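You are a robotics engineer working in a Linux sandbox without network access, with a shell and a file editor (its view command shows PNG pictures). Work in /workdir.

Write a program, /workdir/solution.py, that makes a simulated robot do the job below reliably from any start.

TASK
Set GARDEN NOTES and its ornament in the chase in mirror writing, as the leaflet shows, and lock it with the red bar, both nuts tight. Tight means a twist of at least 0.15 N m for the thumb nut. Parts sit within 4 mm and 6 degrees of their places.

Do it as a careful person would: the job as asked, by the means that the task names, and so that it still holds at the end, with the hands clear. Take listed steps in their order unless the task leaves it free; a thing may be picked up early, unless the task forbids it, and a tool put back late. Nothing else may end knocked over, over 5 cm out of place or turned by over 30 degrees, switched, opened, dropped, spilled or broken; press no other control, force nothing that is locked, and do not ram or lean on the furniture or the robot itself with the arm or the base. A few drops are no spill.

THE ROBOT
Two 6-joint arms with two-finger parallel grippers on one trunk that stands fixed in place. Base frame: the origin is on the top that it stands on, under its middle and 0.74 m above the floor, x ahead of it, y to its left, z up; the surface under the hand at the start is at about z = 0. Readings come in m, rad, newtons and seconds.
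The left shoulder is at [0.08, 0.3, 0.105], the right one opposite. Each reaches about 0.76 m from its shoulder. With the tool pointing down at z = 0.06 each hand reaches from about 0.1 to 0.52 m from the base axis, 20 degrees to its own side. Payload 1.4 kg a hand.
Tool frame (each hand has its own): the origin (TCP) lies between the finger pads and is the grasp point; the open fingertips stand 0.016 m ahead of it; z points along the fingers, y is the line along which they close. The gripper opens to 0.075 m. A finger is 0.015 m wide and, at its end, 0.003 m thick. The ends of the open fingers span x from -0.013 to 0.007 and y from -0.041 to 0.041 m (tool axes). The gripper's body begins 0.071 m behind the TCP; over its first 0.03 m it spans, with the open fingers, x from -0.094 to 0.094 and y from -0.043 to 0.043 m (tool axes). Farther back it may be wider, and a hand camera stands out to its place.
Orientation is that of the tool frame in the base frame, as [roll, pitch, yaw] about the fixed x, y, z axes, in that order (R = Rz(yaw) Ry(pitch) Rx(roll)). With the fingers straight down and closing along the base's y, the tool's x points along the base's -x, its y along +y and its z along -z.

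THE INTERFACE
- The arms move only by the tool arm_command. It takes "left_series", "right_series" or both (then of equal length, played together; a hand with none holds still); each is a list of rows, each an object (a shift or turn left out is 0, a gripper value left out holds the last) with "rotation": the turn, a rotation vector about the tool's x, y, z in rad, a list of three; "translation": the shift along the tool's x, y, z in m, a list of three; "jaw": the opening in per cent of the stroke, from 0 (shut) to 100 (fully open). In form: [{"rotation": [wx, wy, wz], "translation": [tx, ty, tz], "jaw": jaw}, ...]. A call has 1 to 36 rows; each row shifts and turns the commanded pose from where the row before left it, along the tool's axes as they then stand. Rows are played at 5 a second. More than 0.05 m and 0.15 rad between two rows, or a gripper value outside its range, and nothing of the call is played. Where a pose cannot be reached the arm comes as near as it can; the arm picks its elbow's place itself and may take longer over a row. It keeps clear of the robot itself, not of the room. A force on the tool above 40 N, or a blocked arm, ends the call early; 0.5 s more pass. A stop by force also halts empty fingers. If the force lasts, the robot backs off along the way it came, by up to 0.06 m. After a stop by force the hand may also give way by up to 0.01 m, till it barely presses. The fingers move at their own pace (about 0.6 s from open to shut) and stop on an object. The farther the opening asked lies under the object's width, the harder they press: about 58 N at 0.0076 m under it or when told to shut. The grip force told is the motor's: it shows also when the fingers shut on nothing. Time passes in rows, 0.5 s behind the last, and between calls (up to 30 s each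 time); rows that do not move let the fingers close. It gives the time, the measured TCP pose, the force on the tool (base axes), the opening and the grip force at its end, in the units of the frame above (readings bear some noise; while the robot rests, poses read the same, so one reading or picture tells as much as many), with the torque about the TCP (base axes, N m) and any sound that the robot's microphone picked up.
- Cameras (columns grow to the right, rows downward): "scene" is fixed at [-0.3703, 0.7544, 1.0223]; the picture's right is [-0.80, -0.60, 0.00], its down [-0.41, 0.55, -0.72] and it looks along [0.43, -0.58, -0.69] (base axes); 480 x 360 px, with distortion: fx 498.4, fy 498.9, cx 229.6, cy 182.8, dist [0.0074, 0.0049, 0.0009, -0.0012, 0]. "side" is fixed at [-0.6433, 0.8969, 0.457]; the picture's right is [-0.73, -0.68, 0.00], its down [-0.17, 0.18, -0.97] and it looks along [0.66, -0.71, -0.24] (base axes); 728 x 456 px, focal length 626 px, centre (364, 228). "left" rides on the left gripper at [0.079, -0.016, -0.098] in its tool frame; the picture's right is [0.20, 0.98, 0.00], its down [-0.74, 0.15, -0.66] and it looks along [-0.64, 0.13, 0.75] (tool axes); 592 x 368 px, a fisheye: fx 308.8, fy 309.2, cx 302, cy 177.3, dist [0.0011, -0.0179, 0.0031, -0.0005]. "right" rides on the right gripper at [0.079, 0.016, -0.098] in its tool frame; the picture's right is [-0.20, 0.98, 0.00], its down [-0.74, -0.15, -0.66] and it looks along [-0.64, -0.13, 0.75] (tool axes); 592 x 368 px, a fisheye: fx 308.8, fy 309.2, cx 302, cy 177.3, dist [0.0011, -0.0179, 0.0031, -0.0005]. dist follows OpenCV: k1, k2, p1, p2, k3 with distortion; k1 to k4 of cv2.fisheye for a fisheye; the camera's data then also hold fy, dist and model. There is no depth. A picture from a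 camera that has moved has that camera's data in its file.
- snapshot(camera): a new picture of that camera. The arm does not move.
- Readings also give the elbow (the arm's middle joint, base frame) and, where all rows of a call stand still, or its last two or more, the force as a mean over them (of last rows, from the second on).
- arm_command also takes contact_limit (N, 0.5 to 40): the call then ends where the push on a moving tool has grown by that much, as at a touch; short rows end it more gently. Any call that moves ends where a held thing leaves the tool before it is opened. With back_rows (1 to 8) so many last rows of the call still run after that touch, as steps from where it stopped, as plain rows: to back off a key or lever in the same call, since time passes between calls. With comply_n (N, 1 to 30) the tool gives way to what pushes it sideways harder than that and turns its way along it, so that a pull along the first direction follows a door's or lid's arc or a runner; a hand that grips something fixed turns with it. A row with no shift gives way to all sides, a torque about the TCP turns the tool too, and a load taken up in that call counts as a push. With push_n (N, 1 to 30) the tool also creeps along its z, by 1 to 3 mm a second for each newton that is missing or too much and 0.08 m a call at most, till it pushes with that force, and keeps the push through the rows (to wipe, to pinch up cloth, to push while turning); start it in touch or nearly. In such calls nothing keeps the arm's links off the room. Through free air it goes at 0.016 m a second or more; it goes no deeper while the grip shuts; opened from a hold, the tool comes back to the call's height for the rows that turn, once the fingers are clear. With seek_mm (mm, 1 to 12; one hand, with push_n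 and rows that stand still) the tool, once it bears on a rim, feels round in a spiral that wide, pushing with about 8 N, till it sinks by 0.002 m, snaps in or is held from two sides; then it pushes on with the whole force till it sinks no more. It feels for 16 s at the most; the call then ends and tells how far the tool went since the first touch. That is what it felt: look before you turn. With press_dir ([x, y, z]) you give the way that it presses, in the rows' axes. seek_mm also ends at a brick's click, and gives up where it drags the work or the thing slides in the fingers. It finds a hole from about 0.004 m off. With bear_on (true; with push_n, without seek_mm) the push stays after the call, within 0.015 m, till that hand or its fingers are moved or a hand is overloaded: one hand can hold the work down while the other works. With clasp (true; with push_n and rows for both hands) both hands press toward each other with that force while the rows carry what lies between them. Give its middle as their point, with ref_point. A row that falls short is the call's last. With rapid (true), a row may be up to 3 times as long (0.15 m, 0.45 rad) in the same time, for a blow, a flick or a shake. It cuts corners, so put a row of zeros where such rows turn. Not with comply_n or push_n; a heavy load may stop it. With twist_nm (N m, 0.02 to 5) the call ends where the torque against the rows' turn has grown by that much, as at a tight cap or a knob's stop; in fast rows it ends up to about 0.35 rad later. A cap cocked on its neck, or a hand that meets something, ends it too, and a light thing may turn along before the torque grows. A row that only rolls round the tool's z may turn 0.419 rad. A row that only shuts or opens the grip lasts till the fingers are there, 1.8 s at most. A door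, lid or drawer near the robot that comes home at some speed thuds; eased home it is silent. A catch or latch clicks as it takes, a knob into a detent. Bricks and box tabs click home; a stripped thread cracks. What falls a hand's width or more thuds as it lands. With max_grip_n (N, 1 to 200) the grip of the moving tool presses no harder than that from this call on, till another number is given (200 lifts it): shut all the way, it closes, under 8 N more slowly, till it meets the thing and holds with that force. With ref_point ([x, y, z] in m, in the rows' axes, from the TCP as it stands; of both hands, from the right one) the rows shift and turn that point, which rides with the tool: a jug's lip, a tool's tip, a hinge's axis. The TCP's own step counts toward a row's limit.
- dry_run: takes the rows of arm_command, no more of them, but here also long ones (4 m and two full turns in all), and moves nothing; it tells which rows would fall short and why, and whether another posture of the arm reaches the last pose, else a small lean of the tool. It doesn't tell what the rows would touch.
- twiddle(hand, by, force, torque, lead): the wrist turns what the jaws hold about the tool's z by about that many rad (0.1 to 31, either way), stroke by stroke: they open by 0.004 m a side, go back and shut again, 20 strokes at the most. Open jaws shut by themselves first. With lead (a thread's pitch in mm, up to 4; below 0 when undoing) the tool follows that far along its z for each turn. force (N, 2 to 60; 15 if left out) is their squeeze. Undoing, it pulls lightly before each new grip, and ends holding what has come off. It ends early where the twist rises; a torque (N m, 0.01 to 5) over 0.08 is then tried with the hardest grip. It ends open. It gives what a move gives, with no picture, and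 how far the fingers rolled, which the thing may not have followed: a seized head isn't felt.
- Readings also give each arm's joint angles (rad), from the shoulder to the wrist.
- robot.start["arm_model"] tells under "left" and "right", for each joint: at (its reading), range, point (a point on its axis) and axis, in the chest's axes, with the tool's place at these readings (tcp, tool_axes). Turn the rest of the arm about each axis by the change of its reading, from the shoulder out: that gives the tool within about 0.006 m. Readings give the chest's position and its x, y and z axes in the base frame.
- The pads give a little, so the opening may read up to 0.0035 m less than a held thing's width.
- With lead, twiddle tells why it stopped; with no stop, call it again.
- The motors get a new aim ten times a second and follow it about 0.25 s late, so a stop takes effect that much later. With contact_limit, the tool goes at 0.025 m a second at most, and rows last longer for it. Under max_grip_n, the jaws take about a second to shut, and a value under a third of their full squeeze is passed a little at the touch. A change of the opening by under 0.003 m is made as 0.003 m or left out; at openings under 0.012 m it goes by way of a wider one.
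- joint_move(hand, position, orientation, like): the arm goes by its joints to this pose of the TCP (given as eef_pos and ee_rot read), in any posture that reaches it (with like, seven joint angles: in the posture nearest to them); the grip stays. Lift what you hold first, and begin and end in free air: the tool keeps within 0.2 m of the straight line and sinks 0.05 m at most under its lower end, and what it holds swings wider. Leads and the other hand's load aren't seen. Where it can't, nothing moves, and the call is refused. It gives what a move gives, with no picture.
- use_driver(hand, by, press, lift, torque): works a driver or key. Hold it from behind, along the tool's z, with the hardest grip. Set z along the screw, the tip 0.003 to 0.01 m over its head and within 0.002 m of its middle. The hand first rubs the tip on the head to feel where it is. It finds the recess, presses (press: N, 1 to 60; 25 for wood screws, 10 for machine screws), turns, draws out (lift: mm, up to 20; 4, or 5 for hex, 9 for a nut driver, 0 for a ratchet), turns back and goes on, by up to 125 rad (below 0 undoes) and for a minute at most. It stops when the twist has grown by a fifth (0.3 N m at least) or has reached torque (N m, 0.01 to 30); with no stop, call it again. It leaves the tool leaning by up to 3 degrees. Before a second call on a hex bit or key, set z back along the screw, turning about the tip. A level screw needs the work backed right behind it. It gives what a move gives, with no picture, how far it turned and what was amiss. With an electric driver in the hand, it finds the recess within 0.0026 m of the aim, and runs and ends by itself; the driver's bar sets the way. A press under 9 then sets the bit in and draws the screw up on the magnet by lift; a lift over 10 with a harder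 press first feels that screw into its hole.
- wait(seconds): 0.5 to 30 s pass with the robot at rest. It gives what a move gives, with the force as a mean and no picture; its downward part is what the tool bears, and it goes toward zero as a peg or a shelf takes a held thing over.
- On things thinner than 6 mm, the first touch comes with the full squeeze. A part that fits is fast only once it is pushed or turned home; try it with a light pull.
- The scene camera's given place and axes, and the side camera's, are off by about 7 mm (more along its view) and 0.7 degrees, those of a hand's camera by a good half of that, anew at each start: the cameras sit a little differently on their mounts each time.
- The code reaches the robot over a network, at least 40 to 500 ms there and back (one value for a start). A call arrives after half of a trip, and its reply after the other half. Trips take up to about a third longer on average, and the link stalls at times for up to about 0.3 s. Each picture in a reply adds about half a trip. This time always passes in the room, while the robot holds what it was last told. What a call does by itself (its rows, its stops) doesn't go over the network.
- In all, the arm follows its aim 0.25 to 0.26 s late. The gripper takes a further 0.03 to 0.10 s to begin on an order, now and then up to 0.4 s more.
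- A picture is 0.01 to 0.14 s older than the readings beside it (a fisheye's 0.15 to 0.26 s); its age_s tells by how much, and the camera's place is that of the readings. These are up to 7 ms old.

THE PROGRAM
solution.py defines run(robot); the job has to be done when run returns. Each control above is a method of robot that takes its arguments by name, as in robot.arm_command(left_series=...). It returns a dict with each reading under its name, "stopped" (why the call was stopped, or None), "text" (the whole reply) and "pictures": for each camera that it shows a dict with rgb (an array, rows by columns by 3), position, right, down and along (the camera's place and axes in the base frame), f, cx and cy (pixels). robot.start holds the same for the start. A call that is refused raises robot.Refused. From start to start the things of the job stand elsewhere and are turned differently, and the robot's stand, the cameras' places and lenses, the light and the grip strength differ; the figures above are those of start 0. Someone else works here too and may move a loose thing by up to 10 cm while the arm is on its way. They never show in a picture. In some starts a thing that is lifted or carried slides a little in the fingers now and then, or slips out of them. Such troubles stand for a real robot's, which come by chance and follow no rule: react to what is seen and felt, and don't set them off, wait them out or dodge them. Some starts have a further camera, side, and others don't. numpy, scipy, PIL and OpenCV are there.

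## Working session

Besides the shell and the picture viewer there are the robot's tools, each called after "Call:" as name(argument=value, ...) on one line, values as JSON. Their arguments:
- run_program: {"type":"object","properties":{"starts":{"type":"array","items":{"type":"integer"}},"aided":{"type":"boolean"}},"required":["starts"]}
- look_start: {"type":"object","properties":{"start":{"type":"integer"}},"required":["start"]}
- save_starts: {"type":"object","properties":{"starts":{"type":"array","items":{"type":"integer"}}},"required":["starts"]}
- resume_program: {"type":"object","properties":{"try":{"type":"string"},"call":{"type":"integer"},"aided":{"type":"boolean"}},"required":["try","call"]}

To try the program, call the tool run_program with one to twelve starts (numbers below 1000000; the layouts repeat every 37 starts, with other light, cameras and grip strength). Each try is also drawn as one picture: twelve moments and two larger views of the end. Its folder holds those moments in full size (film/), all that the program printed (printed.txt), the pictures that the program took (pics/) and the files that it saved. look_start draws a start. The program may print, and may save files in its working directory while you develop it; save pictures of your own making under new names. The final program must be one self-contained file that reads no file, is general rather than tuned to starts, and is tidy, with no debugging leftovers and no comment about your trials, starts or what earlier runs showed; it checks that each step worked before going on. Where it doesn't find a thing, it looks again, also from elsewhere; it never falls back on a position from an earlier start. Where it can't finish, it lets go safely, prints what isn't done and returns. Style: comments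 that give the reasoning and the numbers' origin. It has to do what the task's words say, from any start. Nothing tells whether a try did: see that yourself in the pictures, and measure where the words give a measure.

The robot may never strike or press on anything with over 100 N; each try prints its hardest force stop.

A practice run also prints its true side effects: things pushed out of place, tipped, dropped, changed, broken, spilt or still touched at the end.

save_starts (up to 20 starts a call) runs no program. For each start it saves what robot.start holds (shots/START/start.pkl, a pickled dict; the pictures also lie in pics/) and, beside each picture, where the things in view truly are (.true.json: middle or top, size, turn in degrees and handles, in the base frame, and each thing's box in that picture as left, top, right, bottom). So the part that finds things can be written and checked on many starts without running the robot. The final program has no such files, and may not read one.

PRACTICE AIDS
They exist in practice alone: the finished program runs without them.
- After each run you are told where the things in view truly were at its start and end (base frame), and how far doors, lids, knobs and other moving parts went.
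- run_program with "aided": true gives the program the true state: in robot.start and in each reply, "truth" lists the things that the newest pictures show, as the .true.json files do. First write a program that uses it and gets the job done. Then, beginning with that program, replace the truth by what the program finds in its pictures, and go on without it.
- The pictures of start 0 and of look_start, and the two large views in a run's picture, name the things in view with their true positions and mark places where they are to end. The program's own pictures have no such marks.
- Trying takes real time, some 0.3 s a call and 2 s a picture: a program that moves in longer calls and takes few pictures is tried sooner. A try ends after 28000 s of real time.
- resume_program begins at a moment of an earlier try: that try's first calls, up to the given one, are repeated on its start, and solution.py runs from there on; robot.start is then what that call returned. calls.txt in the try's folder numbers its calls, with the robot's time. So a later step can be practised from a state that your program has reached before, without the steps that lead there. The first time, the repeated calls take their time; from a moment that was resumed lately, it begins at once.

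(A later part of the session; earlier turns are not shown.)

Call:
run_program(starts=[249,253,255,256,257,258,259,260,261,262,263,264])

```text
start 249: the program ran to its end; ended at 1514 s after 622 calls; force stops 0; side effects: none; picture: runs/035_start249/film.png
truly, at the start (base frame, m): type chase middle [0.373, -0.007, 0.013], turned -95.0 degrees; spacing stick middle [0.24, 0.213, 0.007], turned -173.0 degrees; letter g block middle [0.335, -0.258, 0.012], turned 109.0 degrees; letter a block middle [0.322, -0.173, 0.012], turned -42.0 degrees; letter r block middle [0.249, -0.218, 0.012], turned -46.0 degrees; letter d block middle [0.394, 0.137, 0.012], turned 14.0 degrees; letter e block middle [0.249, 0.135, 0.012], turned -84.0 degrees; letter n block middle [0.428, -0.196, 0.012], turned 23.0 degrees; spacing stick middle [0.301, 0.309, 0.007], turned 19.0 degrees; letter n block middle [0.157, 0.062, 0.012], turned 16.0 degrees; letter o block middle [0.162, -0.292, 0.012], turned -3.0 degrees; letter t block middle [0.478, 0.186, 0.012], turned 49.0 degrees; letter e block middle [0.386, -0.301, 0.012], turned -170.0 degrees; letter s block middle [0.255, -0.325, 0.012], turned 74.0 degrees; leaf block middle [0.513, 0.297, 0.012], turned 163.0 degrees; spacing stick middle [0.459, -0.317, 0.007], turned 64.0 degrees
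truly, at the end (base frame, m): type chase middle [0.373, -0.007, 0.013], turned -95.0 degrees; spacing stick middle [0.383, -0.007, 0.014], turned 85.0 degrees; letter g block middle [0.405, -0.076, 0.019], turned -95.0 degrees; letter a block middle [0.407, -0.047, 0.019], turned -95.0 degrees; letter r block middle [0.41, -0.02, 0.019], turned -95.0 degrees; letter d block middle [0.412, 0.006, 0.019], turned -95.0 degrees; letter e block middle [0.414, 0.029, 0.019], turned -95.0 degrees; letter n block middle [0.35, -0.068, 0.019], turned 85.0 degrees; spacing stick middle [0.438, -0.013, 0.014], turned -95.0 degrees; letter n block middle [0.416, 0.055, 0.019], turned 85.0 degrees; letter o block middle [0.353, -0.038, 0.019], turned 85.0 degrees; letter t block middle [0.355, -0.012, 0.019], turned -95.0 degrees; letter e block middle [0.357, 0.009, 0.019], turned -95.0 degrees; letter s block middle [0.359, 0.03, 0.019], turned -95.0 degrees; leaf block middle [0.361, 0.058, 0.019], turned -95.0 degrees; spacing stick middle [0.328, -0.004, 0.014], turned 85.0 degrees
[524] nut: the nut does not lie as it seemed to
[622] The forme is set and locked.

start 253: the program ran to its end; ended at 1446 s after 610 calls; force stops 0; side effects: none; picture: runs/035_start253/film.png
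truly, at the start (base frame, m): type chase middle [0.375, -0.03, 0.013], turned -90.0 degrees; spacing stick middle [0.376, 0.288, 0.007], turned -180.0 degrees; letter g block middle [0.317, -0.202, 0.012], turned 167.0 degrees; letter a block middle [0.35, 0.204, 0.012], turned -42.0 degrees; letter r block middle [0.359, -0.301, 0.012], turned -61.0 degrees; letter d block middle [0.226, 0.35, 0.012], turned -136.0 degrees; letter e block middle [0.171, -0.048, 0.012], turned -100.0 degrees; letter n block middle [0.387, -0.179, 0.012], turned 50.0 degrees; spacing stick middle [0.381, 0.367, 0.007], turned 26.0 degrees; letter n block middle [0.201, 0.201, 0.012], turned 44.0 degrees; letter o block middle [0.403, 0.143, 0.012], turned 177.0 degrees; letter t block middle [0.463, 0.118, 0.012], turned 0.0 degrees; letter e block middle [0.228, -0.232, 0.012], turned -127.0 degrees; letter s block middle [0.227, -0.139, 0.012], turned 38.0 degrees; leaf block middle [0.594, 0.143, 0.012], turned 103.0 degrees; spacing stick middle [0.395, -0.391, 0.007], turned -158.0 degrees
truly, at the end (base frame, m): type chase middle [0.375, -0.03, 0.013], turned -90.0 degrees; spacing stick middle [0.439, -0.029, 0.014], turned 90.0 degrees; letter g block middle [0.412, -0.096, 0.019], turned -90.0 degrees; letter a block middle [0.412, -0.067, 0.019], turned -90.0 degrees; letter r block middle [0.412, -0.039, 0.019], turned -90.0 degrees; letter d block middle [0.412, -0.014, 0.019], turned -90.0 degrees; letter e block middle [0.412, 0.009, 0.019], turned -90.0 degrees; letter n block middle [0.357, -0.094, 0.019], turned 90.0 degrees; spacing stick middle [0.384, -0.029, 0.014], turned -90.0 degrees; letter n block middle [0.412, 0.035, 0.019], turned -90.0 degrees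; letter o block middle [0.357, -0.063, 0.019], turned 90.0 degrees; letter t block middle [0.357, -0.037, 0.019], turned -90.0 degrees; letter e block middle [0.357, -0.015, 0.019], turned -90.0 degrees; letter s block middle [0.357, 0.005, 0.019], turned -90.0 degrees; leaf block middle [0.357, 0.033, 0.019], turned -90.0 degrees; spacing stick middle [0.329, -0.03, 0.014], turned -90.0 degrees
[426] bar: the bar does not lie as it seemed to
[610] The forme is set and locked.

start 255: the program ran to its end; ended at 1687 s after 822 calls; force stops 0; side effects: none; picture: runs/035_start255/film.png
truly, at the start (base frame, m): type chase middle [0.402, -0.066, 0.013], turned 178.0 degrees; spacing stick middle [0.444, 0.263, 0.007], turned -176.0 degrees; letter g block middle [0.376, -0.239, 0.012], turned -176.0 degrees; letter a block middle [0.442, 0.121, 0.012], turned 90.0 degrees; letter r block middle [0.388, 0.078, 0.012], turned -33.0 degrees; letter d block middle [0.126, 0.136, 0.012], turned -62.0 degrees; letter e block middle [0.315, 0.07, 0.012], turned 69.0 degrees; letter n block middle [0.249, -0.221, 0.012], turned 156.0 degrees; spacing stick middle [0.414, 0.357, 0.007], turned 11.0 degrees; letter n block middle [0.153, -0.058, 0.012], turned -134.0 degrees; letter o block middle [0.314, -0.347, 0.012], turned -36.0 degrees; letter t block middle [0.18, 0.369, 0.012], turned 33.0 degrees; letter e block middle [0.242, -0.02, 0.012], turned 15.0 degrees; letter s block middle [0.148, -0.217, 0.012], turned -158.0 degrees; leaf block middle [0.253, 0.145, 0.012], turned 99.0 degrees; spacing stick middle [0.463, -0.347, 0.007], turned -101.0 degrees
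truly, at the end (base frame, m): type chase middle [0.402, -0.066, 0.013], turned 178.0 degrees; spacing stick middle [0.444, 0.263, 0.007], turned -176.0 degrees; letter g block middle [0.376, -0.239, 0.012], turned -176.0 degrees; letter a block middle [0.265, -0.075, 0.012], turned 31.0 degrees; letter r block middle [0.391, -0.102, 0.019], turned 177.0 degrees; letter d block middle [0.417, -0.097, 0.019], turned 177.0 degrees; letter e block middle [0.315, 0.07, 0.012], turned 69.0 degrees; letter n block middle [0.249, -0.221, 0.012], turned 156.0 degrees; spacing stick middle [0.414, 0.357, 0.007], turned 11.0 degrees; letter n block middle [0.466, -0.101, 0.019], turned 178.0 degrees; letter o block middle [0.314, -0.347, 0.012], turned -36.0 degrees; letter t block middle [0.18, 0.369, 0.012], turned 33.0 degrees; letter e block middle [0.44, -0.102, 0.019], turned 177.0 degrees; letter s block middle [0.148, -0.217, 0.012], turned -158.0 degrees; leaf block middle [0.253, 0.145, 0.012], turned 99.0 degrees; spacing stick middle [0.392, -0.13, 0.019], turned -2.0 degrees
[82] stick: the stick does not lie between the walls
[264] R: the R lies 4 mm off its place
[272] R: something is in the way, 4 mm too high
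[300] AUDIT back to 1 N True [0.4 0.7 0.1]
[326] A: the A lies 4 mm off its place
[335] A: something is in the way, 5 mm too high
[346] A: something is in the way, 6 mm too high
[359] A: the A has slipped
[392] A: something is in the way, 4 mm too high
[393] AUDIT back to 3 D True [0.5 1.9 0.3]
[395] D: the D lies 4 mm off its place
[402] D: something is in the way, 23 mm too high
[412] D: something is in the way, 14 mm too high
[422] D: something is in the way, 23 mm too high
[432] D: something is in the way, 13 mm too high
[442] D: something is in the way, 21 mm too high
[482] D: something is in the way, 15 mm too high
[513] D: the D lies 3 mm off its place
[538] D: something is in the way, 17 mm too high
[632] R: the R lies 4 mm off its place
[657] AUDIT back to 2 E False [0.3 5.7 0.2]
[675] E: the D does not lie as it seemed to
[693] E: something is in the way, 21 mm too high
[696] E: the E has slipped
[792] R: the R lies 4 mm off its place
[819] AUDIT back to 3 D True [0.7 0.9 0.2]
[821] D: the D lies 7 mm off its place
[822] Not done: D, R, A, G, stick, leaf, S, E, T, O, N, stick, bar, nut, nut.

start 256: the program ran to its end; ended at 1383 s after 598 calls; force stops 0; side effects: none; picture: runs/035_start256/film.png
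truly, at the start (base frame, m): type chase middle [0.34, -0.091, 0.013], turned 3.0 degrees; spacing stick middle [0.31, 0.205, 0.007], turned -88.0 degrees; letter g block middle [0.36, -0.412, 0.012], turned -38.0 degrees; letter a block middle [0.431, 0.086, 0.012], turned 98.0 degrees; letter r block middle [0.202, -0.367, 0.012], turned -152.0 degrees; letter d block middle [0.234, 0.199, 0.012], turned 8.0 degrees; letter e block middle [0.494, 0.156, 0.012], turned 35.0 degrees; letter n block middle [0.256, -0.292, 0.012], turned 118.0 degrees; spacing stick middle [0.491, 0.263, 0.007], turned 12.0 degrees; letter n block middle [0.332, 0.086, 0.012], turned 6.0 degrees; letter o block middle [0.484, -0.168, 0.012], turned -121.0 degrees; letter t block middle [0.141, 0.014, 0.012], turned -18.0 degrees; letter e block middle [0.32, -0.283, 0.012], turned 93.0 degrees; letter s block middle [0.477, -0.41, 0.012], turned -56.0 degrees; leaf block middle [0.117, -0.093, 0.012], turned 91.0 degrees; spacing stick middle [0.409, -0.324, 0.007], turned 3.0 degrees
truly, at the end (base frame, m): type chase middle [0.34, -0.091, 0.013], turned 3.0 degrees; spacing stick middle [0.342, -0.136, 0.014], turned -177.0 degrees; letter g block middle [0.403, -0.05, 0.019], turned 3.0 degrees; letter a block middle [0.374, -0.052, 0.019], turned 3.0 degrees; letter r block middle [0.347, -0.053, 0.019], turned 3.0 degrees; letter d block middle [0.322, -0.054, 0.019], turned 3.0 degrees; letter e block middle [0.326, -0.109, 0.019], turned 3.0 degrees; letter n block middle [0.273, -0.057, 0.019], turned -177.0 degrees; spacing stick middle [0.339, -0.081, 0.014], turned 3.0 degrees; letter n block middle [0.404, -0.105, 0.019], turned 3.0 degrees; letter o block middle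 [0.373, -0.107, 0.019], turned -177.0 degrees; letter t block middle [0.347, -0.108, 0.019], turned 3.0 degrees; letter e block middle [0.299, -0.055, 0.019], turned 3.0 degrees; letter s block middle [0.305, -0.11, 0.019], turned 3.0 degrees; leaf block middle [0.277, -0.112, 0.019], turned 3.0 degrees; spacing stick middle [0.336, -0.026, 0.014], turned 3.0 degrees
[598] The forme is set and locked.

start 257: the program ran to its end; ended at 2333 s after 1072 calls; force stops 0; side effects: none; picture: runs/035_start257/film.png
truly, at the start (base frame, m): type chase middle [0.265, -0.099, 0.013], turned -2.0 degrees; spacing stick middle [0.305, 0.159, 0.007], turned 16.0 degrees; letter g block middle [0.326, -0.223, 0.012], turned 100.0 degrees; letter a block middle [0.083, 0.042, 0.012], turned 178.0 degrees; letter r block middle [0.338, -0.299, 0.012], turned 127.0 degrees; letter d block middle [0.112, 0.218, 0.012], turned -11.0 degrees; letter e block middle [0.333, 0.043, 0.012], turned -120.0 degrees; letter n block middle [0.189, -0.329, 0.012], turned -49.0 degrees; spacing stick middle [0.366, 0.283, 0.007], turned 3.0 degrees; letter n block middle [0.124, 0.095, 0.012], turned 78.0 degrees; letter o block middle [0.122, -0.377, 0.012], turned 171.0 degrees; letter t block middle [0.356, 0.221, 0.012], turned 98.0 degrees; letter e block middle [0.393, 0.029, 0.012], turned 12.0 degrees; letter s block middle [0.398, -0.142, 0.012], turned -130.0 degrees; leaf block middle [0.022, 0.103, 0.012], turned 142.0 degrees; spacing stick middle [0.276, -0.355, 0.007], turned 95.0 degrees
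truly, at the end (base frame, m): type chase middle [0.265, -0.099, 0.013], turned -3.0 degrees; spacing stick middle [0.265, -0.09, 0.014], turned -3.0 degrees; letter g block middle [0.332, -0.065, 0.019], turned -3.0 degrees; letter a block middle [0.303, -0.064, 0.019], turned -3.0 degrees; letter r block middle [0.276, -0.063, 0.019], turned -3.0 degrees; letter d block middle [0.25, -0.062, 0.019], turned -3.0 degrees; letter e block middle [0.227, -0.06, 0.019], turned -3.0 degrees; letter n block middle [0.202, -0.059, 0.019], turned -3.0 degrees; spacing stick middle [0.263, -0.145, 0.014], turned 177.0 degrees; letter n block middle [0.327, -0.12, 0.019], turned -3.0 degrees; letter o block middle [0.297, -0.119, 0.019], turned -3.0 degrees; letter t block middle [0.271, -0.118, 0.019], turned -3.0 degrees; letter e block middle [0.249, -0.117, 0.019], turned -3.0 degrees; letter s block middle [0.229, -0.116, 0.019], turned -3.0 degrees; leaf block middle [0.201, -0.114, 0.019], turned -3.0 degrees; spacing stick middle [0.268, -0.035, 0.014], turned -3.0 degrees
[241] stick: the left hand stays 7 mm short
[297] leaf: the left hand stays 7 mm short
[315] leaf: the left hand stays 8 mm short
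[333] leaf: the left hand stays 9 mm short
[434] T: the left hand stays 9 mm short
[452] T: the left hand stays 8 mm short
[470] T: the left hand stays 9 mm short
[488] T: the left hand stays 7 mm short
[506] T: the left hand stays 7 mm short
[524] T: the left hand stays 8 mm short
[542] T: the left hand stays 8 mm short
[560] T: the left hand stays 8 mm short
[625] O: the right hand stays 10 mm short
[646] O: the right hand stays 14 mm short
[717] stick: the left hand stays 8 mm short
[735] stick: the left hand stays 8 mm short
[753] stick: the left hand stays 8 mm short
[771] stick: the left hand stays 9 mm short
[789] stick: the left hand stays 9 mm short
[807] stick: the left hand stays 9 mm short
[824] stick: the left hand stays 6 mm short
[1072] The forme is set and locked.

start 258: the program ran to its end; ended at 1553 s after 633 calls; force stops 0; side effects: none; picture: runs/035_start258/film.png
truly, at the start (base frame, m): type chase middle [0.366, -0.027, 0.013], turned -91.0 degrees; spacing stick middle [0.217, 0.228, 0.007], turned 176.0 degrees; letter g block middle [0.487, -0.114, 0.012], turned -92.0 degrees; letter a block middle [0.528, 0.219, 0.012], turned 158.0 degrees; letter r block middle [0.253, -0.197, 0.012], turned -3.0 degrees; letter d block middle [0.47, 0.13, 0.012], turned 93.0 degrees; letter e block middle [0.17, 0.036, 0.012], turned 106.0 degrees; letter n block middle [0.188, -0.293, 0.012], turned 93.0 degrees; spacing stick middle [0.288, 0.312, 0.007], turned 169.0 degrees; letter n block middle [0.091, 0.139, 0.012], turned -93.0 degrees; letter o block middle [0.447, -0.214, 0.012], turned -46.0 degrees; letter t block middle [0.252, 0.141, 0.012], turned 20.0 degrees; letter e block middle [0.454, -0.306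, 0.012], turned -62.0 degrees; letter s block middle [0.427, -0.156, 0.012], turned 36.0 degrees; leaf block middle [0.414, 0.303, 0.012], turned -54.0 degrees; spacing stick middle [0.38, -0.28, 0.007], turned -94.0 degrees
truly, at the end (base frame, m): type chase middle [0.365, -0.027, 0.013], turned -91.0 degrees; spacing stick middle [0.32, -0.025, 0.014], turned 89.0 degrees; letter g block middle [0.401, -0.093, 0.019], turned -91.0 degrees; letter a block middle [0.402, -0.064, 0.019], turned -91.0 degrees; letter r block middle [0.402, -0.036, 0.019], turned -91.0 degrees; letter d block middle [0.403, -0.011, 0.019], turned -91.0 degrees; letter e block middle [0.403, 0.012, 0.019], turned -91.0 degrees; letter n block middle [0.404, 0.038, 0.019], turned -91.0 degrees; spacing stick middle [0.375, -0.026, 0.014], turned 89.0 degrees; letter n block middle [0.346, -0.09, 0.019], turned -91.0 degrees; letter o block middle [0.347, -0.059, 0.019], turned 89.0 degrees; letter t block middle [0.347, -0.033, 0.019], turned -91.0 degrees; letter e block middle [0.348, -0.012, 0.019], turned -91.0 degrees; letter s block middle [0.348, 0.009, 0.019], turned -91.0 degrees; leaf block middle [0.349, 0.037, 0.019], turned -91.0 degrees; spacing stick middle [0.43, -0.029, 0.014], turned 89.0 degrees
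[633] The forme is set and locked.

start 259: the program ran to its end; ended at 1501 s after 663 calls; force stops 0; side effects: none; picture: runs/035_start259/film.png
truly, at the start (base frame, m): type chase middle [0.375, -0.03, 0.013], turned -90.0 degrees; spacing stick middle [0.314, 0.156, 0.007], turned 1.0 degrees; letter g block middle [0.253, -0.224, 0.012], turned -4.0 degrees; letter a block middle [0.477, 0.105, 0.012], turned 167.0 degrees; letter r block middle [0.124, -0.184, 0.012], turned 136.0 degrees; letter d block middle [0.185, 0.041, 0.012], turned -117.0 degrees; letter e block middle [0.271, 0.222, 0.012], turned 113.0 degrees; letter n block middle [0.421, -0.417, 0.012], turned -118.0 degrees; spacing stick middle [0.332, 0.347, 0.007], turned 173.0 degrees; letter n block middle [0.118, -0.011, 0.012], turned 47.0 degrees; letter o block middle [0.497, -0.15, 0.012], turned -58.0 degrees; letter t block middle [0.423, 0.239, 0.012], turned -170.0 degrees; letter e block middle [0.397, -0.163, 0.012], turned -150.0 degrees; letter s block middle [0.123, -0.074, 0.012], turned -45.0 degrees; leaf block middle [0.242, -0.083, 0.012], turned 63.0 degrees; spacing stick middle [0.457, -0.273, 0.007], turned -78.0 degrees
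truly, at the end (base frame, m): type chase middle [0.374, -0.03, 0.013], turned -90.0 degrees; spacing stick middle [0.384, -0.03, 0.014], turned -90.0 degrees; letter g block middle [0.412, -0.095, 0.019], turned -90.0 degrees; letter a block middle [0.412, -0.066, 0.019], turned -90.0 degrees; letter r block middle [0.412, -0.039, 0.019], turned -90.0 degrees; letter d block middle [0.412, -0.014, 0.019], turned -90.0 degrees; letter e block middle [0.357, -0.015, 0.019], turned -90.0 degrees; letter n block middle [0.357, -0.093, 0.019], turned 90.0 degrees; spacing stick middle [0.329, -0.03, 0.014], turned 90.0 degrees; letter n block middle [0.412, 0.035, 0.019], turned 90.0 degrees; letter o block middle [0.357, -0.063, 0.019], turned -90.0 degrees; letter t block middle [0.357, -0.037, 0.019], turned -90.0 degrees; letter e block middle [0.412, 0.009, 0.019], turned -90.0 degrees; letter s block middle [0.357, 0.005, 0.019], turned -90.0 degrees; leaf block middle [0.357, 0.034, 0.019], turned -90.0 degrees; spacing stick middle [0.439, -0.029, 0.014], turned 90.0 degrees
[47] stick: the stick does not lie as it seemed to
[421] N: the N lies 4 mm off its place
[663] The forme is set and locked.

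start 260: the program ran to its end; ended at 1446 s after 615 calls; force stops 0; side effects: none; picture: runs/035_start260/film.png
truly, at the start (base frame, m): type chase middle [0.416, -0.032, 0.013], turned -93.0 degrees; spacing stick middle [0.266, 0.218, 0.007], turned 11.0 degrees; letter g block middle [0.108, 0.068, 0.012], turned -13.0 degrees; letter a block middle [0.485, 0.305, 0.012], turned -135.0 degrees; letter r block middle [0.196, -0.22, 0.012], turned 91.0 degrees; letter d block middle [0.125, 0.005, 0.012], turned 126.0 degrees; letter e block middle [0.289, 0.059, 0.012], turned 13.0 degrees; letter n block middle [0.347, -0.193, 0.012], turned 35.0 degrees; spacing stick middle [0.309, 0.332, 0.007], turned 37.0 degrees; letter n block middle [0.466, 0.195, 0.012], turned -150.0 degrees; letter o block middle [0.26, -0.375, 0.012], turned -5.0 degrees; letter t block middle [0.309, 0.135, 0.012], turned -91.0 degrees; letter e block middle [0.408, -0.209, 0.012], turned 95.0 degrees; letter s block middle [0.19, -0.152, 0.012], turned -168.0 degrees; leaf block middle [0.395, 0.116, 0.012], turned -175.0 degrees; spacing stick middle [0.504, -0.362, 0.007], turned 150.0 degrees
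truly, at the end (base frame, m): type chase middle [0.416, -0.031, 0.013], turned -93.0 degrees; spacing stick middle [0.371, -0.03, 0.014], turned -93.0 degrees; letter g block middle [0.45, -0.099, 0.019], turned -93.0 degrees; letter a block middle [0.452, -0.07, 0.019], turned -93.0 degrees; letter r block middle [0.453, -0.042, 0.019], turned -93.0 degrees; letter d block middle [0.454, -0.017, 0.019], turned -93.0 degrees; letter e block middle [0.399, -0.016, 0.019], turned -93.0 degrees; letter n block middle [0.395, -0.094, 0.019], turned 87.0 degrees; spacing stick middle [0.426, -0.031, 0.014], turned -93.0 degrees; letter n block middle [0.457, 0.032, 0.019], turned 87.0 degrees; letter o block middle [0.397, -0.063, 0.019], turned 87.0 degrees; letter t block middle [0.398, -0.037, 0.019], turned -93.0 degrees; letter e block middle [0.455, 0.006, 0.019], turned -93.0 degrees; letter s block middle [0.4, 0.005, 0.019], turned -93.0 degrees; leaf block middle [0.402, 0.033, 0.019], turned -93.0 degrees; spacing stick middle [0.481, -0.035, 0.014], turned -93.0 degrees
[615] The forme is set and locked.

start 261: the program ran to its end; ended at 2008 s after 839 calls; force stops 0; side effects: none; picture: runs/035_start261/film.png
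truly, at the start (base frame, m): type chase middle [0.375, -0.03, 0.013], turned -90.0 degrees; spacing stick middle [0.3, 0.207, 0.007], turned -10.0 degrees; letter g block middle [0.158, -0.052, 0.012], turned -38.0 degrees; letter a block middle [0.494, 0.077, 0.012], turned -114.0 degrees; letter r block middle [0.207, -0.333, 0.012], turned -48.0 degrees; letter d block middle [0.383, 0.108, 0.012], turned 134.0 degrees; letter e block middle [0.454, 0.15, 0.012], turned 2.0 degrees; letter n block middle [0.275, -0.219, 0.012], turned 133.0 degrees; spacing stick middle [0.319, 0.322, 0.007], turned -21.0 degrees; letter n block middle [0.299, 0.144, 0.012], turned -7.0 degrees; letter o block middle [0.233, -0.273, 0.012], turned 85.0 degrees; letter t block middle [0.211, 0.016, 0.012], turned 170.0 degrees; letter e block middle [0.23, -0.155, 0.012], turned -121.0 degrees; letter s block middle [0.472, -0.165, 0.012], turned 5.0 degrees; leaf block middle [0.426, 0.234, 0.012], turned -103.0 degrees; spacing stick middle [0.364, -0.26, 0.007], turned 87.0 degrees
truly, at the end (base frame, m): type chase middle [0.373, -0.029, 0.013], turned -91.0 degrees; spacing stick middle [0.383, -0.028, 0.014], turned -91.0 degrees; letter g block middle [0.409, -0.095, 0.019], turned -91.0 degrees; letter a block middle [0.41, -0.066, 0.019], turned -91.0 degrees; letter r block middle [0.41, -0.039, 0.019], turned -91.0 degrees; letter d block middle [0.411, -0.013, 0.019], turned -91.0 degrees; letter e block middle [0.356, -0.014, 0.019], turned -91.0 degrees; letter n block middle [0.354, -0.092, 0.019], turned -91.0 degrees; spacing stick middle [0.328, -0.027, 0.014], turned -91.0 degrees; letter n block middle [0.412, 0.036, 0.019], turned -91.0 degrees;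 letter o block middle [0.355, -0.061, 0.019], turned 89.0 degrees; letter t block middle [0.355, -0.035, 0.019], turned -91.0 degrees; letter e block middle [0.411, 0.01, 0.019], turned -91.0 degrees; letter s block middle [0.356, 0.007, 0.019], turned -91.0 degrees; leaf block middle [0.357, 0.035, 0.019], turned -91.0 degrees; spacing stick middle [0.438, -0.03, 0.014], turned -91.0 degrees
[239] G: the G lies 3 mm off its place
[339] S: the S has slipped
[349] S: the S on its face does not lie as it seemed to
[605] bar: the bar does not lie as it seemed to
[818] nut: the nut is not seen in its place
[839] The forme is set and locked.

start 262: the program ran to its end; ended at 1556 s after 664 calls; force stops 0; side effects: none; picture: runs/035_start262/film.png
truly, at the start (base frame, m): type chase middle [0.325, -0.03, 0.013], turned -90.0 degrees; spacing stick middle [0.213, 0.203, 0.007], turned -81.0 degrees; letter g block middle [0.172, -0.346, 0.012], turned -26.0 degrees; letter a block middle [0.347, 0.234, 0.012], turned -106.0 degrees; letter r block middle [0.444, -0.114, 0.012], turned -12.0 degrees; letter d block middle [0.141, 0.15, 0.012], turned -100.0 degrees; letter e block middle [0.363, 0.123, 0.012], turned 174.0 degrees; letter n block middle [0.383, -0.262, 0.012], turned 13.0 degrees; spacing stick middle [0.34, 0.305, 0.007], turned 6.0 degrees; letter n block middle [0.414, 0.38, 0.012], turned 167.0 degrees; letter o block middle [0.226, -0.216, 0.012], turned 99.0 degrees; letter t block middle [0.148, 0.312, 0.012], turned -137.0 degrees; letter e block middle [0.151, -0.196, 0.012], turned -65.0 degrees; letter s block middle [0.128, 0.006, 0.012], turned -134.0 degrees; leaf block middle [0.416, 0.218, 0.012],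 turned -125.0 degrees; spacing stick middle [0.337, -0.323, 0.007], turned -9.0 degrees
truly, at the end (base frame, m): type chase middle [0.325, -0.03, 0.013], turned -90.0 degrees; spacing stick middle [0.334, -0.031, 0.014], turned -90.0 degrees; letter g block middle [0.362, -0.096, 0.019], turned -90.0 degrees; letter a block middle [0.362, -0.067, 0.019], turned -90.0 degrees; letter r block middle [0.362, -0.039, 0.019], turned -90.0 degrees; letter d block middle [0.362, -0.014, 0.019], turned -90.0 degrees; letter e block middle [0.307, -0.015, 0.019], turned -90.0 degrees; letter n block middle [0.362, 0.035, 0.019], turned 90.0 degrees; spacing stick middle [0.279, -0.031, 0.014], turned -90.0 degrees; letter n block middle [0.307, -0.093, 0.019], turned 90.0 degrees; letter o block middle [0.307, -0.063, 0.019], turned 90.0 degrees; letter t block middle [0.307, -0.037, 0.019], turned -90.0 degrees; letter e block middle [0.362, 0.009, 0.019], turned -90.0 degrees; letter s block middle [0.307, 0.005, 0.019], turned -90.0 degrees; leaf block middle [0.307, 0.033, 0.019], turned -90.0 degrees; spacing stick middle [0.389, -0.031, 0.014], turned 90.0 degrees
[101] E: the E does not lie as it seemed to
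[460] bar: the bar has slipped
[664] The forme is set and locked.

start 263: the program ran to its end; ended at 1665 s after 711 calls; force stops 0; side effects: none; picture: runs/035_start263/film.png
truly, at the start (base frame, m): type chase middle [0.344, 0.088, 0.013], turned 177.0 degrees; spacing stick middle [0.356, 0.26, 0.007], turned -9.0 degrees; letter g block middle [0.396, -0.379, 0.012], turned 41.0 degrees; letter a block middle [0.482, 0.358, 0.012], turned 12.0 degrees; letter r block middle [0.418, -0.258, 0.012], turned 16.0 degrees; letter d block middle [0.503, 0.224, 0.012], turned -47.0 degrees; letter e block middle [0.223, -0.22, 0.012], turned 129.0 degrees; letter n block middle [0.429, -0.082, 0.012], turned 165.0 degrees; spacing stick middle [0.36, 0.31, 0.007], turned 0.0 degrees; letter n block middle [0.187, 0.258, 0.012], turned -9.0 degrees; letter o block middle [0.499, -0.122, 0.012], turned 175.0 degrees; letter t block middle [0.483, 0.125, 0.012], turned -40.0 degrees; letter e block middle [0.371, -0.057, 0.012], turned -178.0 degrees; letter s block middle [0.088, -0.157, 0.012], turned -4.0 degrees; leaf block middle [0.129, 0.095, 0.012], turned -135.0 degrees; spacing stick middle [0.437, -0.318, 0.007], turned 4.0 degrees
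truly, at the end (base frame, m): type chase middle [0.344, 0.088, 0.013], turned 177.0 degrees; spacing stick middle [0.341, 0.023, 0.014], turned -3.0 degrees; letter g block middle [0.277, 0.054, 0.019], turned 177.0 degrees; letter a block middle [0.306, 0.052, 0.019], turned 177.0 degrees; letter r block middle [0.334, 0.051, 0.019], turned 177.0 degrees; letter d block middle [0.359, 0.05, 0.019], turned 177.0 degrees; letter e block middle [0.36, 0.105, 0.019], turned 177.0 degrees; letter n block middle [0.408, 0.048, 0.019], turned 177.0 degrees; spacing stick middle [0.344, 0.078, 0.014], turned -3.0 degrees; letter n block middle [0.282, 0.109, 0.019], turned -3.0 degrees; letter o block middle [0.312, 0.107, 0.019], turned 177.0 degrees; letter t block middle [0.338, 0.106, 0.019], turned 177.0 degrees; letter e block middle [0.382, 0.049, 0.019], turned 177.0 degrees; letter s block middle [0.38, 0.104, 0.019], turned 177.0 degrees; leaf block middle [0.409, 0.103, 0.019], turned 177.0 degrees; spacing stick middle [0.346, 0.133, 0.014], turned -3.0 degrees
[75] N: the N does not lie as it seemed to
[711] The forme is set and locked.

start 264: the program ran to its end; ended at 1487 s after 614 calls; force stops 0; side effects: none; picture: runs/035_start264/film.png
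truly, at the start (base frame, m): type chase middle [0.358, -0.045, 0.013], turned -102.0 degrees; spacing stick middle [0.398, 0.149, 0.007], turned -170.0 degrees; letter g block middle [0.487, -0.248, 0.012], turned 169.0 degrees; letter a block middle [0.496, 0.023, 0.012], turned -160.0 degrees; letter r block middle [0.188, -0.112, 0.012], turned -95.0 degrees; letter d block middle [0.35, 0.294, 0.012], turned 56.0 degrees; letter e block middle [0.398, 0.376, 0.012], turned 148.0 degrees; letter n block middle [0.43, -0.247, 0.012], turned -117.0 degrees; spacing stick middle [0.534, 0.304, 0.007], turned -4.0 degrees; letter n block middle [0.245, 0.113, 0.012], turned 45.0 degrees; letter o block middle [0.286, -0.21, 0.012], turned -89.0 degrees; letter t block middle [0.145, 0.118, 0.012], turned -102.0 degrees; letter e block middle [0.364, -0.26, 0.012], turned -96.0 degrees; letter s block middle [0.438, -0.194, 0.012], turned 105.0 degrees; leaf block middle [0.074, 0.106, 0.012], turned 144.0 degrees; spacing stick middle [0.35, -0.347, 0.007], turned 180.0 degrees
truly, at the end (base frame, m): type chase middle [0.358, -0.045, 0.013], turned -102.0 degrees; spacing stick middle [0.314, -0.035, 0.014], turned 78.0 degrees; letter g block middle [0.381, -0.117, 0.019], turned -102.0 degrees; letter a block middle [0.387, -0.089, 0.019], turned -102.0 degrees; letter r block middle [0.392, -0.062, 0.019], turned -102.0 degrees; letter d block middle [0.398, -0.037, 0.019], turned -102.0 degrees; letter e block middle [0.344, -0.027, 0.019], turned -102.0 degrees; letter n block middle [0.327, -0.104, 0.019], turned -102.0 degrees; spacing stick middle [0.368, -0.047, 0.014], turned -102.0 degrees; letter n block middle [0.408, 0.011, 0.019], turned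 -102.0 degrees; letter o block middle [0.334, -0.073, 0.019], turned 78.0 degrees; letter t block middle [0.339, -0.048, 0.019], turned -102.0 degrees; letter e block middle [0.402, -0.015, 0.019], turned -102.0 degrees; letter s block middle [0.348, -0.007, 0.019], turned -102.0 degrees; leaf block middle [0.354, 0.021, 0.019], turned -102.0 degrees; spacing stick middle [0.421, -0.058, 0.014], turned -102.0 degrees
[204] stick: the stick does not lie as it seemed to
[614] The forme is set and locked.
```

```bash
cd /workdir; grep -n "=====" runs/035_start255/log.txt | head -4; awk '$1>=45 && $1<=130 || /^=====|^!!|^TAKE|^DONE/' runs/035_start255/log.txt | sed -n 1,105p | cut -c1-230
```

```text
61:===== 0 stick call 60 t 149 real 259 moves 152 pics 36 n 19 cpu 37
87:===== 0 stick call 83 t 198 real 332 moves 214 pics 42 n 23 cpu 42
165:===== 1 N call 157 t 325 real 527 moves 384 pics 60 n 35 cpu 49
191:===== 2 E call 180 t 372 real 605 moves 453 pics 65 n 38 cpu 53
45 109 l glance.travel.park   lag [ -2  -8   4 -10  12  14] F [0 0 1] M0.05 w0.0 
46 110 r travel.aims_for.reset_aim joint_move  lag [ 0  0  0  2 -2  0] F [0 0 1] M0.01 w0.0 
47 114 r survey.glance.travel   lag [  4  -4   5 -10  12  -9] F [1 0 1] M0.00 w0.0 
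48 LOOK r survey.glance 18 chase:166/0.88   wall-443
49 121 r glance.travel.park   lag [ -5  -1   4 -17   7  23] F [0 0 0] M0.01 w0.0 
50 122 l travel.aims_for.reset_aim joint_move  lag [0 0 0 0 2 0] F [0 0 0] M0.00 w0.0 
51 127 l survey.glance.travel   lag [ -4  -1  -3  -1 -10   4] F [ 2 -2  2] M0.00 w0.0 
52 LOOK l survey.glance 18 chase:34/0.93   wall-443
53 134 l glance.travel.park   lag [-14   0  -4  -6  -4 -37] F [1 0 0] M-0.01 w0.0 
54 134 r travel.aims_for.reset_aim joint_move  lag [0 0 0 0 2 2] F [-1  0  0] M0.01 w0.0 
55 136 r survey.glance.travel   lag [-2  3  0 -4  4  5] F [ 0 -1  1] M0.04 w0.0 
56 LOOK r survey.glance 18 chase:271/0.87   wall-442
57 145 r survey.glance.travel   lag [  2  -3  -1  -6 -11  12] F [1 2 1] M0.06 w0.0 
58 LOOK r survey.glance 19 D+:106/0.93   wall-444
59 149 r survey.glance.travel   lag [ 5 -6  4 -6 -9  7] F [0 0 0] M-0.02 w0.0 
60 LOOK r survey.glance 19 chase:62/0.87   wall-444
===== 0 stick call 60 t 149 real 259 moves 152 pics 36 n 19 cpu 37
TAKE stick right 2 -16  cost 1.7 [ 453.9 -352. ] 
61 160 r take.take.travel   lag [ -3   4  10 -16   8   1] F [1 0 0] M0.01 w33.1 
62 162 r take.take.shake   lag [-5 -2  2  0  4 -6] F [-2  1 -1] M-0.03 w33.1 
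63 LOOK r take.take.confirm 19    
64 164 r take.settle.shake   lag [-2  1 -2  0  6 -1] F [0 0 0] M-0.02 w33.1 
65 166 r take.lower.descend   lag [-1  8 -4 -4 11 -2] F [0 0 1] M-0.02 w33.1 
66 168 r take.settle.shake   lag [-3  5 -4  1  4 -1] F [-1  0 -1] M0.00 w33.1 
67 171 r take.settle.shake   lag [ 0  0 -7  6  3 -2] F [0 0 0] M-0.02 w33.1 
68 173 r take.settle.shake   lag [-3  3  1  5  3 -4] F [-2  0 -1] M0.00 w33.1 
69 175 r take.settle.shake   lag [-1 -2 -3  1  3 -3] F [ 2 -1  0] M-0.01 w33.1 
70 176 r fetch.take.take   lag [-1 -3 -3  1  3 -3] F [1 0 0] M-0.01 w19.8 
71 178 r take.take.rise   lag [ -3   1 -16  16   2  -2] F [ 0 -1 -1] M0.02 w19.8 
72 182 r bring.carry.travel  H[ 0.8 -3.7 35.7  0.8 -0.1 -0.5] lag [  0  -2  -5  -3 -10  -7] F [2 2 0] M-0.05 w19.8 
73 LOOK r bring.carry.follow 19 chase:78/0.93 stick*:60/0.79 held[-0.8 -0.2 -2.4 -0.1  0.1  0.1]  
74 185 r hover.settle.shake  H[-4.4 -6.5 33.1  0.   4.8  0.1] lag [ 1 -3  2 -1  5  2] F [-2 -1  0] M-0.02 w19.8 
75 LOOK r lay_stick.hover.follow 19 chase:101/0.94 stick*:59/0.78 held[-5.9 -0.2 -1.3 -0.  -0.   0. ]  
76 187 r lay_stick.lower.descend  H[-0.8 -7.   9.8  0.3  4.5  0.4] lag [ -4   6   7 -22   7   3] F [ 0 -1  6] M0.09 w19.8 
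77 189 r set_stick.lay_stick.shake  H[ 5.  -6.2  8.   0.2  4.9 -0.1] lag [-2 -1 -6  3 -1 -2] F [2 0 1] M0.03 w19.8 
78 193 r work.set_stick.lay_stick  H[ 1.7 -6.8  5.   0.4  1.3 -0.5] lag [ -6  10  -5   9 -19 -11] F [-4 -1  4] M-0.02 w19.8 
79 194 r work.set_stick.lay_stick  H[ 1.6 -6.1  3.2  0.4  1.  -0.5] lag [ -8  16  -9   2 -17 -13] F [-4  0  7] M-0.04 w19.8 
80 195 r lay_stick.release.let_go  T[11.8 -6.3 20.5] lag [ -6  11 -10   4 -13 -13] F [0 0 1] M0.00 w24.8 
81 197 r release.let_go.rise  T[11.1 -7.  54.4] lag [-1 -2 -3  8  3 -1] F [ 2  1 -1] M0.00 w24.8 
82 LOOK r set_stick.lay_stick.release 19 chase:144/0.82   
!! stick: the stick does not lie between the walls
83 198 r work.free_hand.rise  T[10.9 -8.7 64.7] lag [ -3  -3 -10  11   3  -1] F [ 0  0 -1] M-0.01 w24.8 
===== 0 stick call 83 t 198 real 332 moves 214 pics 42 n 23 cpu 42
TAKE stick right 0 0 L cost 14.9 [ 388.1 -128.2] spot[ 300. -260.]
84 204 r take.take.travel  T[  4.9 -11.6  61.6] lag [  1  10 -12  14  11  10] F [-3 -2  0] M0.06 w32.8 
85 206 r take.take.shake  T[  6.7 -10.2  57.2] lag [-1  1 -8  0  3 -2] F [ 0 -1 -1] M-0.01 w32.8 
86 LOOK r take.take.confirm 19 chase:148/0.87   
87 209 r take.lower.descend  T[  5.7 -10.5  21.1] lag [ -2   3   7 -14  -3  -5] F [0 0 2] M0.05 w32.8 
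88 211 r take.settle.shake  T[  5.4 -11.5  21.1] lag [-4  4 -7  7 -1 -3] F [3 4 4] M0.01 w32.8 
89 212 r fetch.take.take  T[  6.4 -10.5  20. ] lag [ -4   5 -14   9  -3  -3] F [3 3 3] M0.01 w20.2 
90 214 r take.take.rise  H[   4.9   -7.3   44.    -0.1   20.5 -178.5] lag [ -3   0 -15  18   2  -2] F [ 0  0 -2] M0.01 w19.8 
91 218 r put_down.carry.travel   lag [ -7  -3   0  -6  -8 -17] F [1 1 0] M-0.05 w19.8 
92 LOOK r put_down.carry.follow 19 chase:72/0.86 stick*:55/0.26 held[-1.4  0.  -1.1  0.   0.2 -0. ]  
93 221 r put_down.lower.descend   lag [ -6   5   1 -23 -17 -16] F [0 0 4] M-0.03 w19.8 STOP stopped in row 9 (right hand): the force on the tool changed by as much as was asked; the commanded pose now l
94 222 r lower.descend.reset_aim joint_move  lag [0 0 0 0 0 0] F [0 0 3] M-0.01 w19.8 
95 223 r put_down.release.let_go   lag [0 0 0 0 0 0] F [1 0 0] M-0.01 w32.8 
96 225 r release.let_go.rise   lag [ 2  3 -5  8  1 -2] F [ 0 -1 -1] M0.00 w32.8 
97 LOOK r fetch.put_down.release 19 chase:43/0.73   
TAKE stick right 2 0  cost 1.0 [ 296.2 -262.9] 
98 228 r take.take.travel   lag [-2  4  2 -8  9  5] F [0 0 2] M-0.01 w32.8 
99 230 r take.take.shake   lag [ 6  2  1 -4  4  4] F [-1  0  0] M-0.02 w32.8 
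100 LOOK r take.take.confirm 19 chase:44/0.71   
101 233 r take.lower.descend   lag [  1   4   6 -18   4   4] F [0 0 1] M-0.01 w32.8 
102 235 r take.settle.shake   lag [ 3  7 -2 -7  2  1] F [0 0 1] M0.06 w32.8 
103 238 r take.settle.shake   lag [ 0 -3  0 -1  2  0] F [0 1 0] M0.06 w32.8 
104 239 r fetch.take.take   lag [-2 -3  0 -1  2  0] F [-2  0  0] M0.00 w19.8 
105 240 r take.take.rise   lag [ 5 -8  0  9  1  1] F [ 0  0 -1] M0.02 w19.8 
106 245 r bring.carry.travel  H[ 2.  -4.7 37.7  0.  -0.2  0.4] lag [  2   9 -13   1   2  10] F [-1 -1 -1] M0.02 w19.8 
107 LOOK r bring.carry.follow 19 chase:95/0.95 stick*:56/0.20 held[ 0.4  0.  -0.9  0.  -0.2  0. ]  
108 248 r hover.settle.shake  H[-4.9 -6.5 34.8 -0.1  5.1  0. ] lag [ 3  2  3 -3  2  3] F [1 1 0] M-0.02 w19.8 
109 LOOK r lay_stick.hover.follow 19 chase:97/0.95 stick*:55/0.20 held[-3.7 -0.1 -0.9  0.1 -1.6 -0.2]  
110 250 r hover.settle.shake  H[-2.8 -5.8 32.4 -0.   4.8  0. ] lag [ 2  4 -9  2  3  3] F [-1  0 -1] M-0.03 w19.8 
111 LOOK r lay_stick.hover.follow 19 chase:95/0.95 stick*:57/0.22 held[-7.3 -0.1 -1.   0.1 -1.4 -0.2]  
112 253 r hover.settle.shake  H[-3.8 -7.7 34.2 -0.2  5.1 -0. ] lag [ 0  5 -3  1  4  1] F [0 0 1] M0.01 w19.8 
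113 LOOK r lay_stick.hover.follow 19 chase:96/0.94 stick*:59/0.58 held[-17.6  -0.2  -0.8   0.2  -1.   -0.1]  
114 256 r hover.settle.shake  H[-2.4 -5.9 32.5  0.1  4.7 -0.1] lag [ 2  5 -9  0  4  0] F [2 1 0] M0.01 w19.8 
115 258 r hover.settle.shake  H[-5.8 -6.9 33.4 -0.1  5.  -0.1] lag [ 4 -2  3 -1  4  2] F [-2 -1 -1] M-0.03 w19.8 
116 260 r hover.settle.shake  H[-3.1 -6.2 32.8  0.   4.8  0.1] lag [ 3  2 -4 -2  5  4] F [3 1 1] M-0.02 w19.8 
117 263 r hover.settle.shake  H[-4.9 -7.7 34.5 -0.1  5.1  0. ] lag [ 2  0  5 -4  5  3] F [-2  1 -1] M0.01 w19.8 
118 265 r hover.settle.shake  H[-3.3 -6.4 32.8 -0.   4.8 -0. ] lag [ 3  1 -3 -2  5  3] F [3 2 1] M0.00 w19.8 
119 267 r lay_stick.lower.descend  H[-2.6 -5.9  9.4  0.2  4.4 -0.1] lag [  5   2  10 -24   6   2] F [0 0 6] M-0.01 w19.8 
120 269 r set_stick.lay_stick.shake  H[ 4.4 -8.3  9.4 -0.1  5.1  0.2] lag [-1  1 -1  1  5  2] F [-1  0 -2] M0.02 w19.8 
121 273 r work.set_stick.lay_stick  H[ 1.3 -7.3  5.   0.2  1.1 -0. ] lag [ -1  10   0   5 -10  -2] F [-3 -1  3] M-0.04 w19.8 
122 274 r work.set_stick.lay_stick  H[ 1.4 -7.4  2.8  0.2  0.5 -0.1] lag [-3 11 -2 -4 -4 -5] F [-2 -1  6] M0.00 w19.8 
123 275 r lay_stick.release.let_go  T[17.6 -7.2 20.2] lag [-1  4 -4  1 -4 -5] F [-2 -1  0] M-0.03 w24.8 
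124 277 r release.let_go.rise  T[16.3 -8.1 52.4] lag [ 1 -6 -1  7  3  1] F [ 0  1 -1] M0.01 w24.8 
125 LOOK r set_stick.lay_stick.release 19 chase:134/0.88   
126 278 r set_stick.seat.travel  T[ -1.  -10.2  58.4] lag [-2  0  0  6  3 -9] F [-3 -2  0] M-0.01 w0.0 
127 281 r set_stick.seat.descend  T[ 0.  -9.3 33.4] lag [ -1  12  19 -27   7 -10] F [-3 -1  0] M0.03 w0.0 STOP stopped in row 8 (right hand): the force on the tool changed by as much as was asked; the commanded pose now l
128 282 r seat.descend.reset_aim joint_move T[ 0.2 -9.6 33.5] lag [0 0 0 0 2 0] F [-1 -1  1] M-0.01 w0.0 
129 283 r set_stick.seat.descend  T[  0.7 -10.1  32.4] lag [ -2  10  12 -19  12  -9] F [-1 -1  2] M0.03 w0.0 STOP stopped in row 3 (right hand): the force on the tool changed by as much as was asked; the commanded pose now l
130 284 r seat.descend.reset_aim joint_move T[  0.9 -10.   32.5] lag [ 0  0  0 -1  0  0] F [-1 -2 -1] M-0.02 w0.0 
DONE 0 stick [ 0.   0.5  0.1 -0.1 -0.   1.6] 63/0.77
===== 1 N call 157 t 325 real 527 moves 384 pics 60 n 35 cpu 49
TAKE N right 2 -8  cost 0.9 [145.9 -59.7] 
DONE 1 N [ 1.  -0.8  0.   0.   0.1  0.2] 91/0.85
===== 2 E call 180 t 372 real 605 moves 453 pics 65 n 38 cpu 53
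TAKE E right 0 0  cost 3.7 [235.8 -22.1] spot[260. -40.]
TAKE E right 2 -8  cost 0.7 [259.3 -40.5] 
DONE 2 E [ 1.4 -0.1  0.  -0.   0.1 -0.1] 106/0.79
===== 3 D call 209 t 431 real 693 moves 529 pics 74 n 43 cpu 56
TAKE D right 2 -8  cost 1.1 [120.1 135.3] 
DONE 3 D [ 2.  -0.4  0.1  0.   0.   0.8] 120/0.75
===== 4 R call 229 t 472 real 758 moves 585 pics 79 n 47 cpu 60
TAKE R left 0 0  cost 3.8 [382.6  74.5] spot[260. -20.]
```

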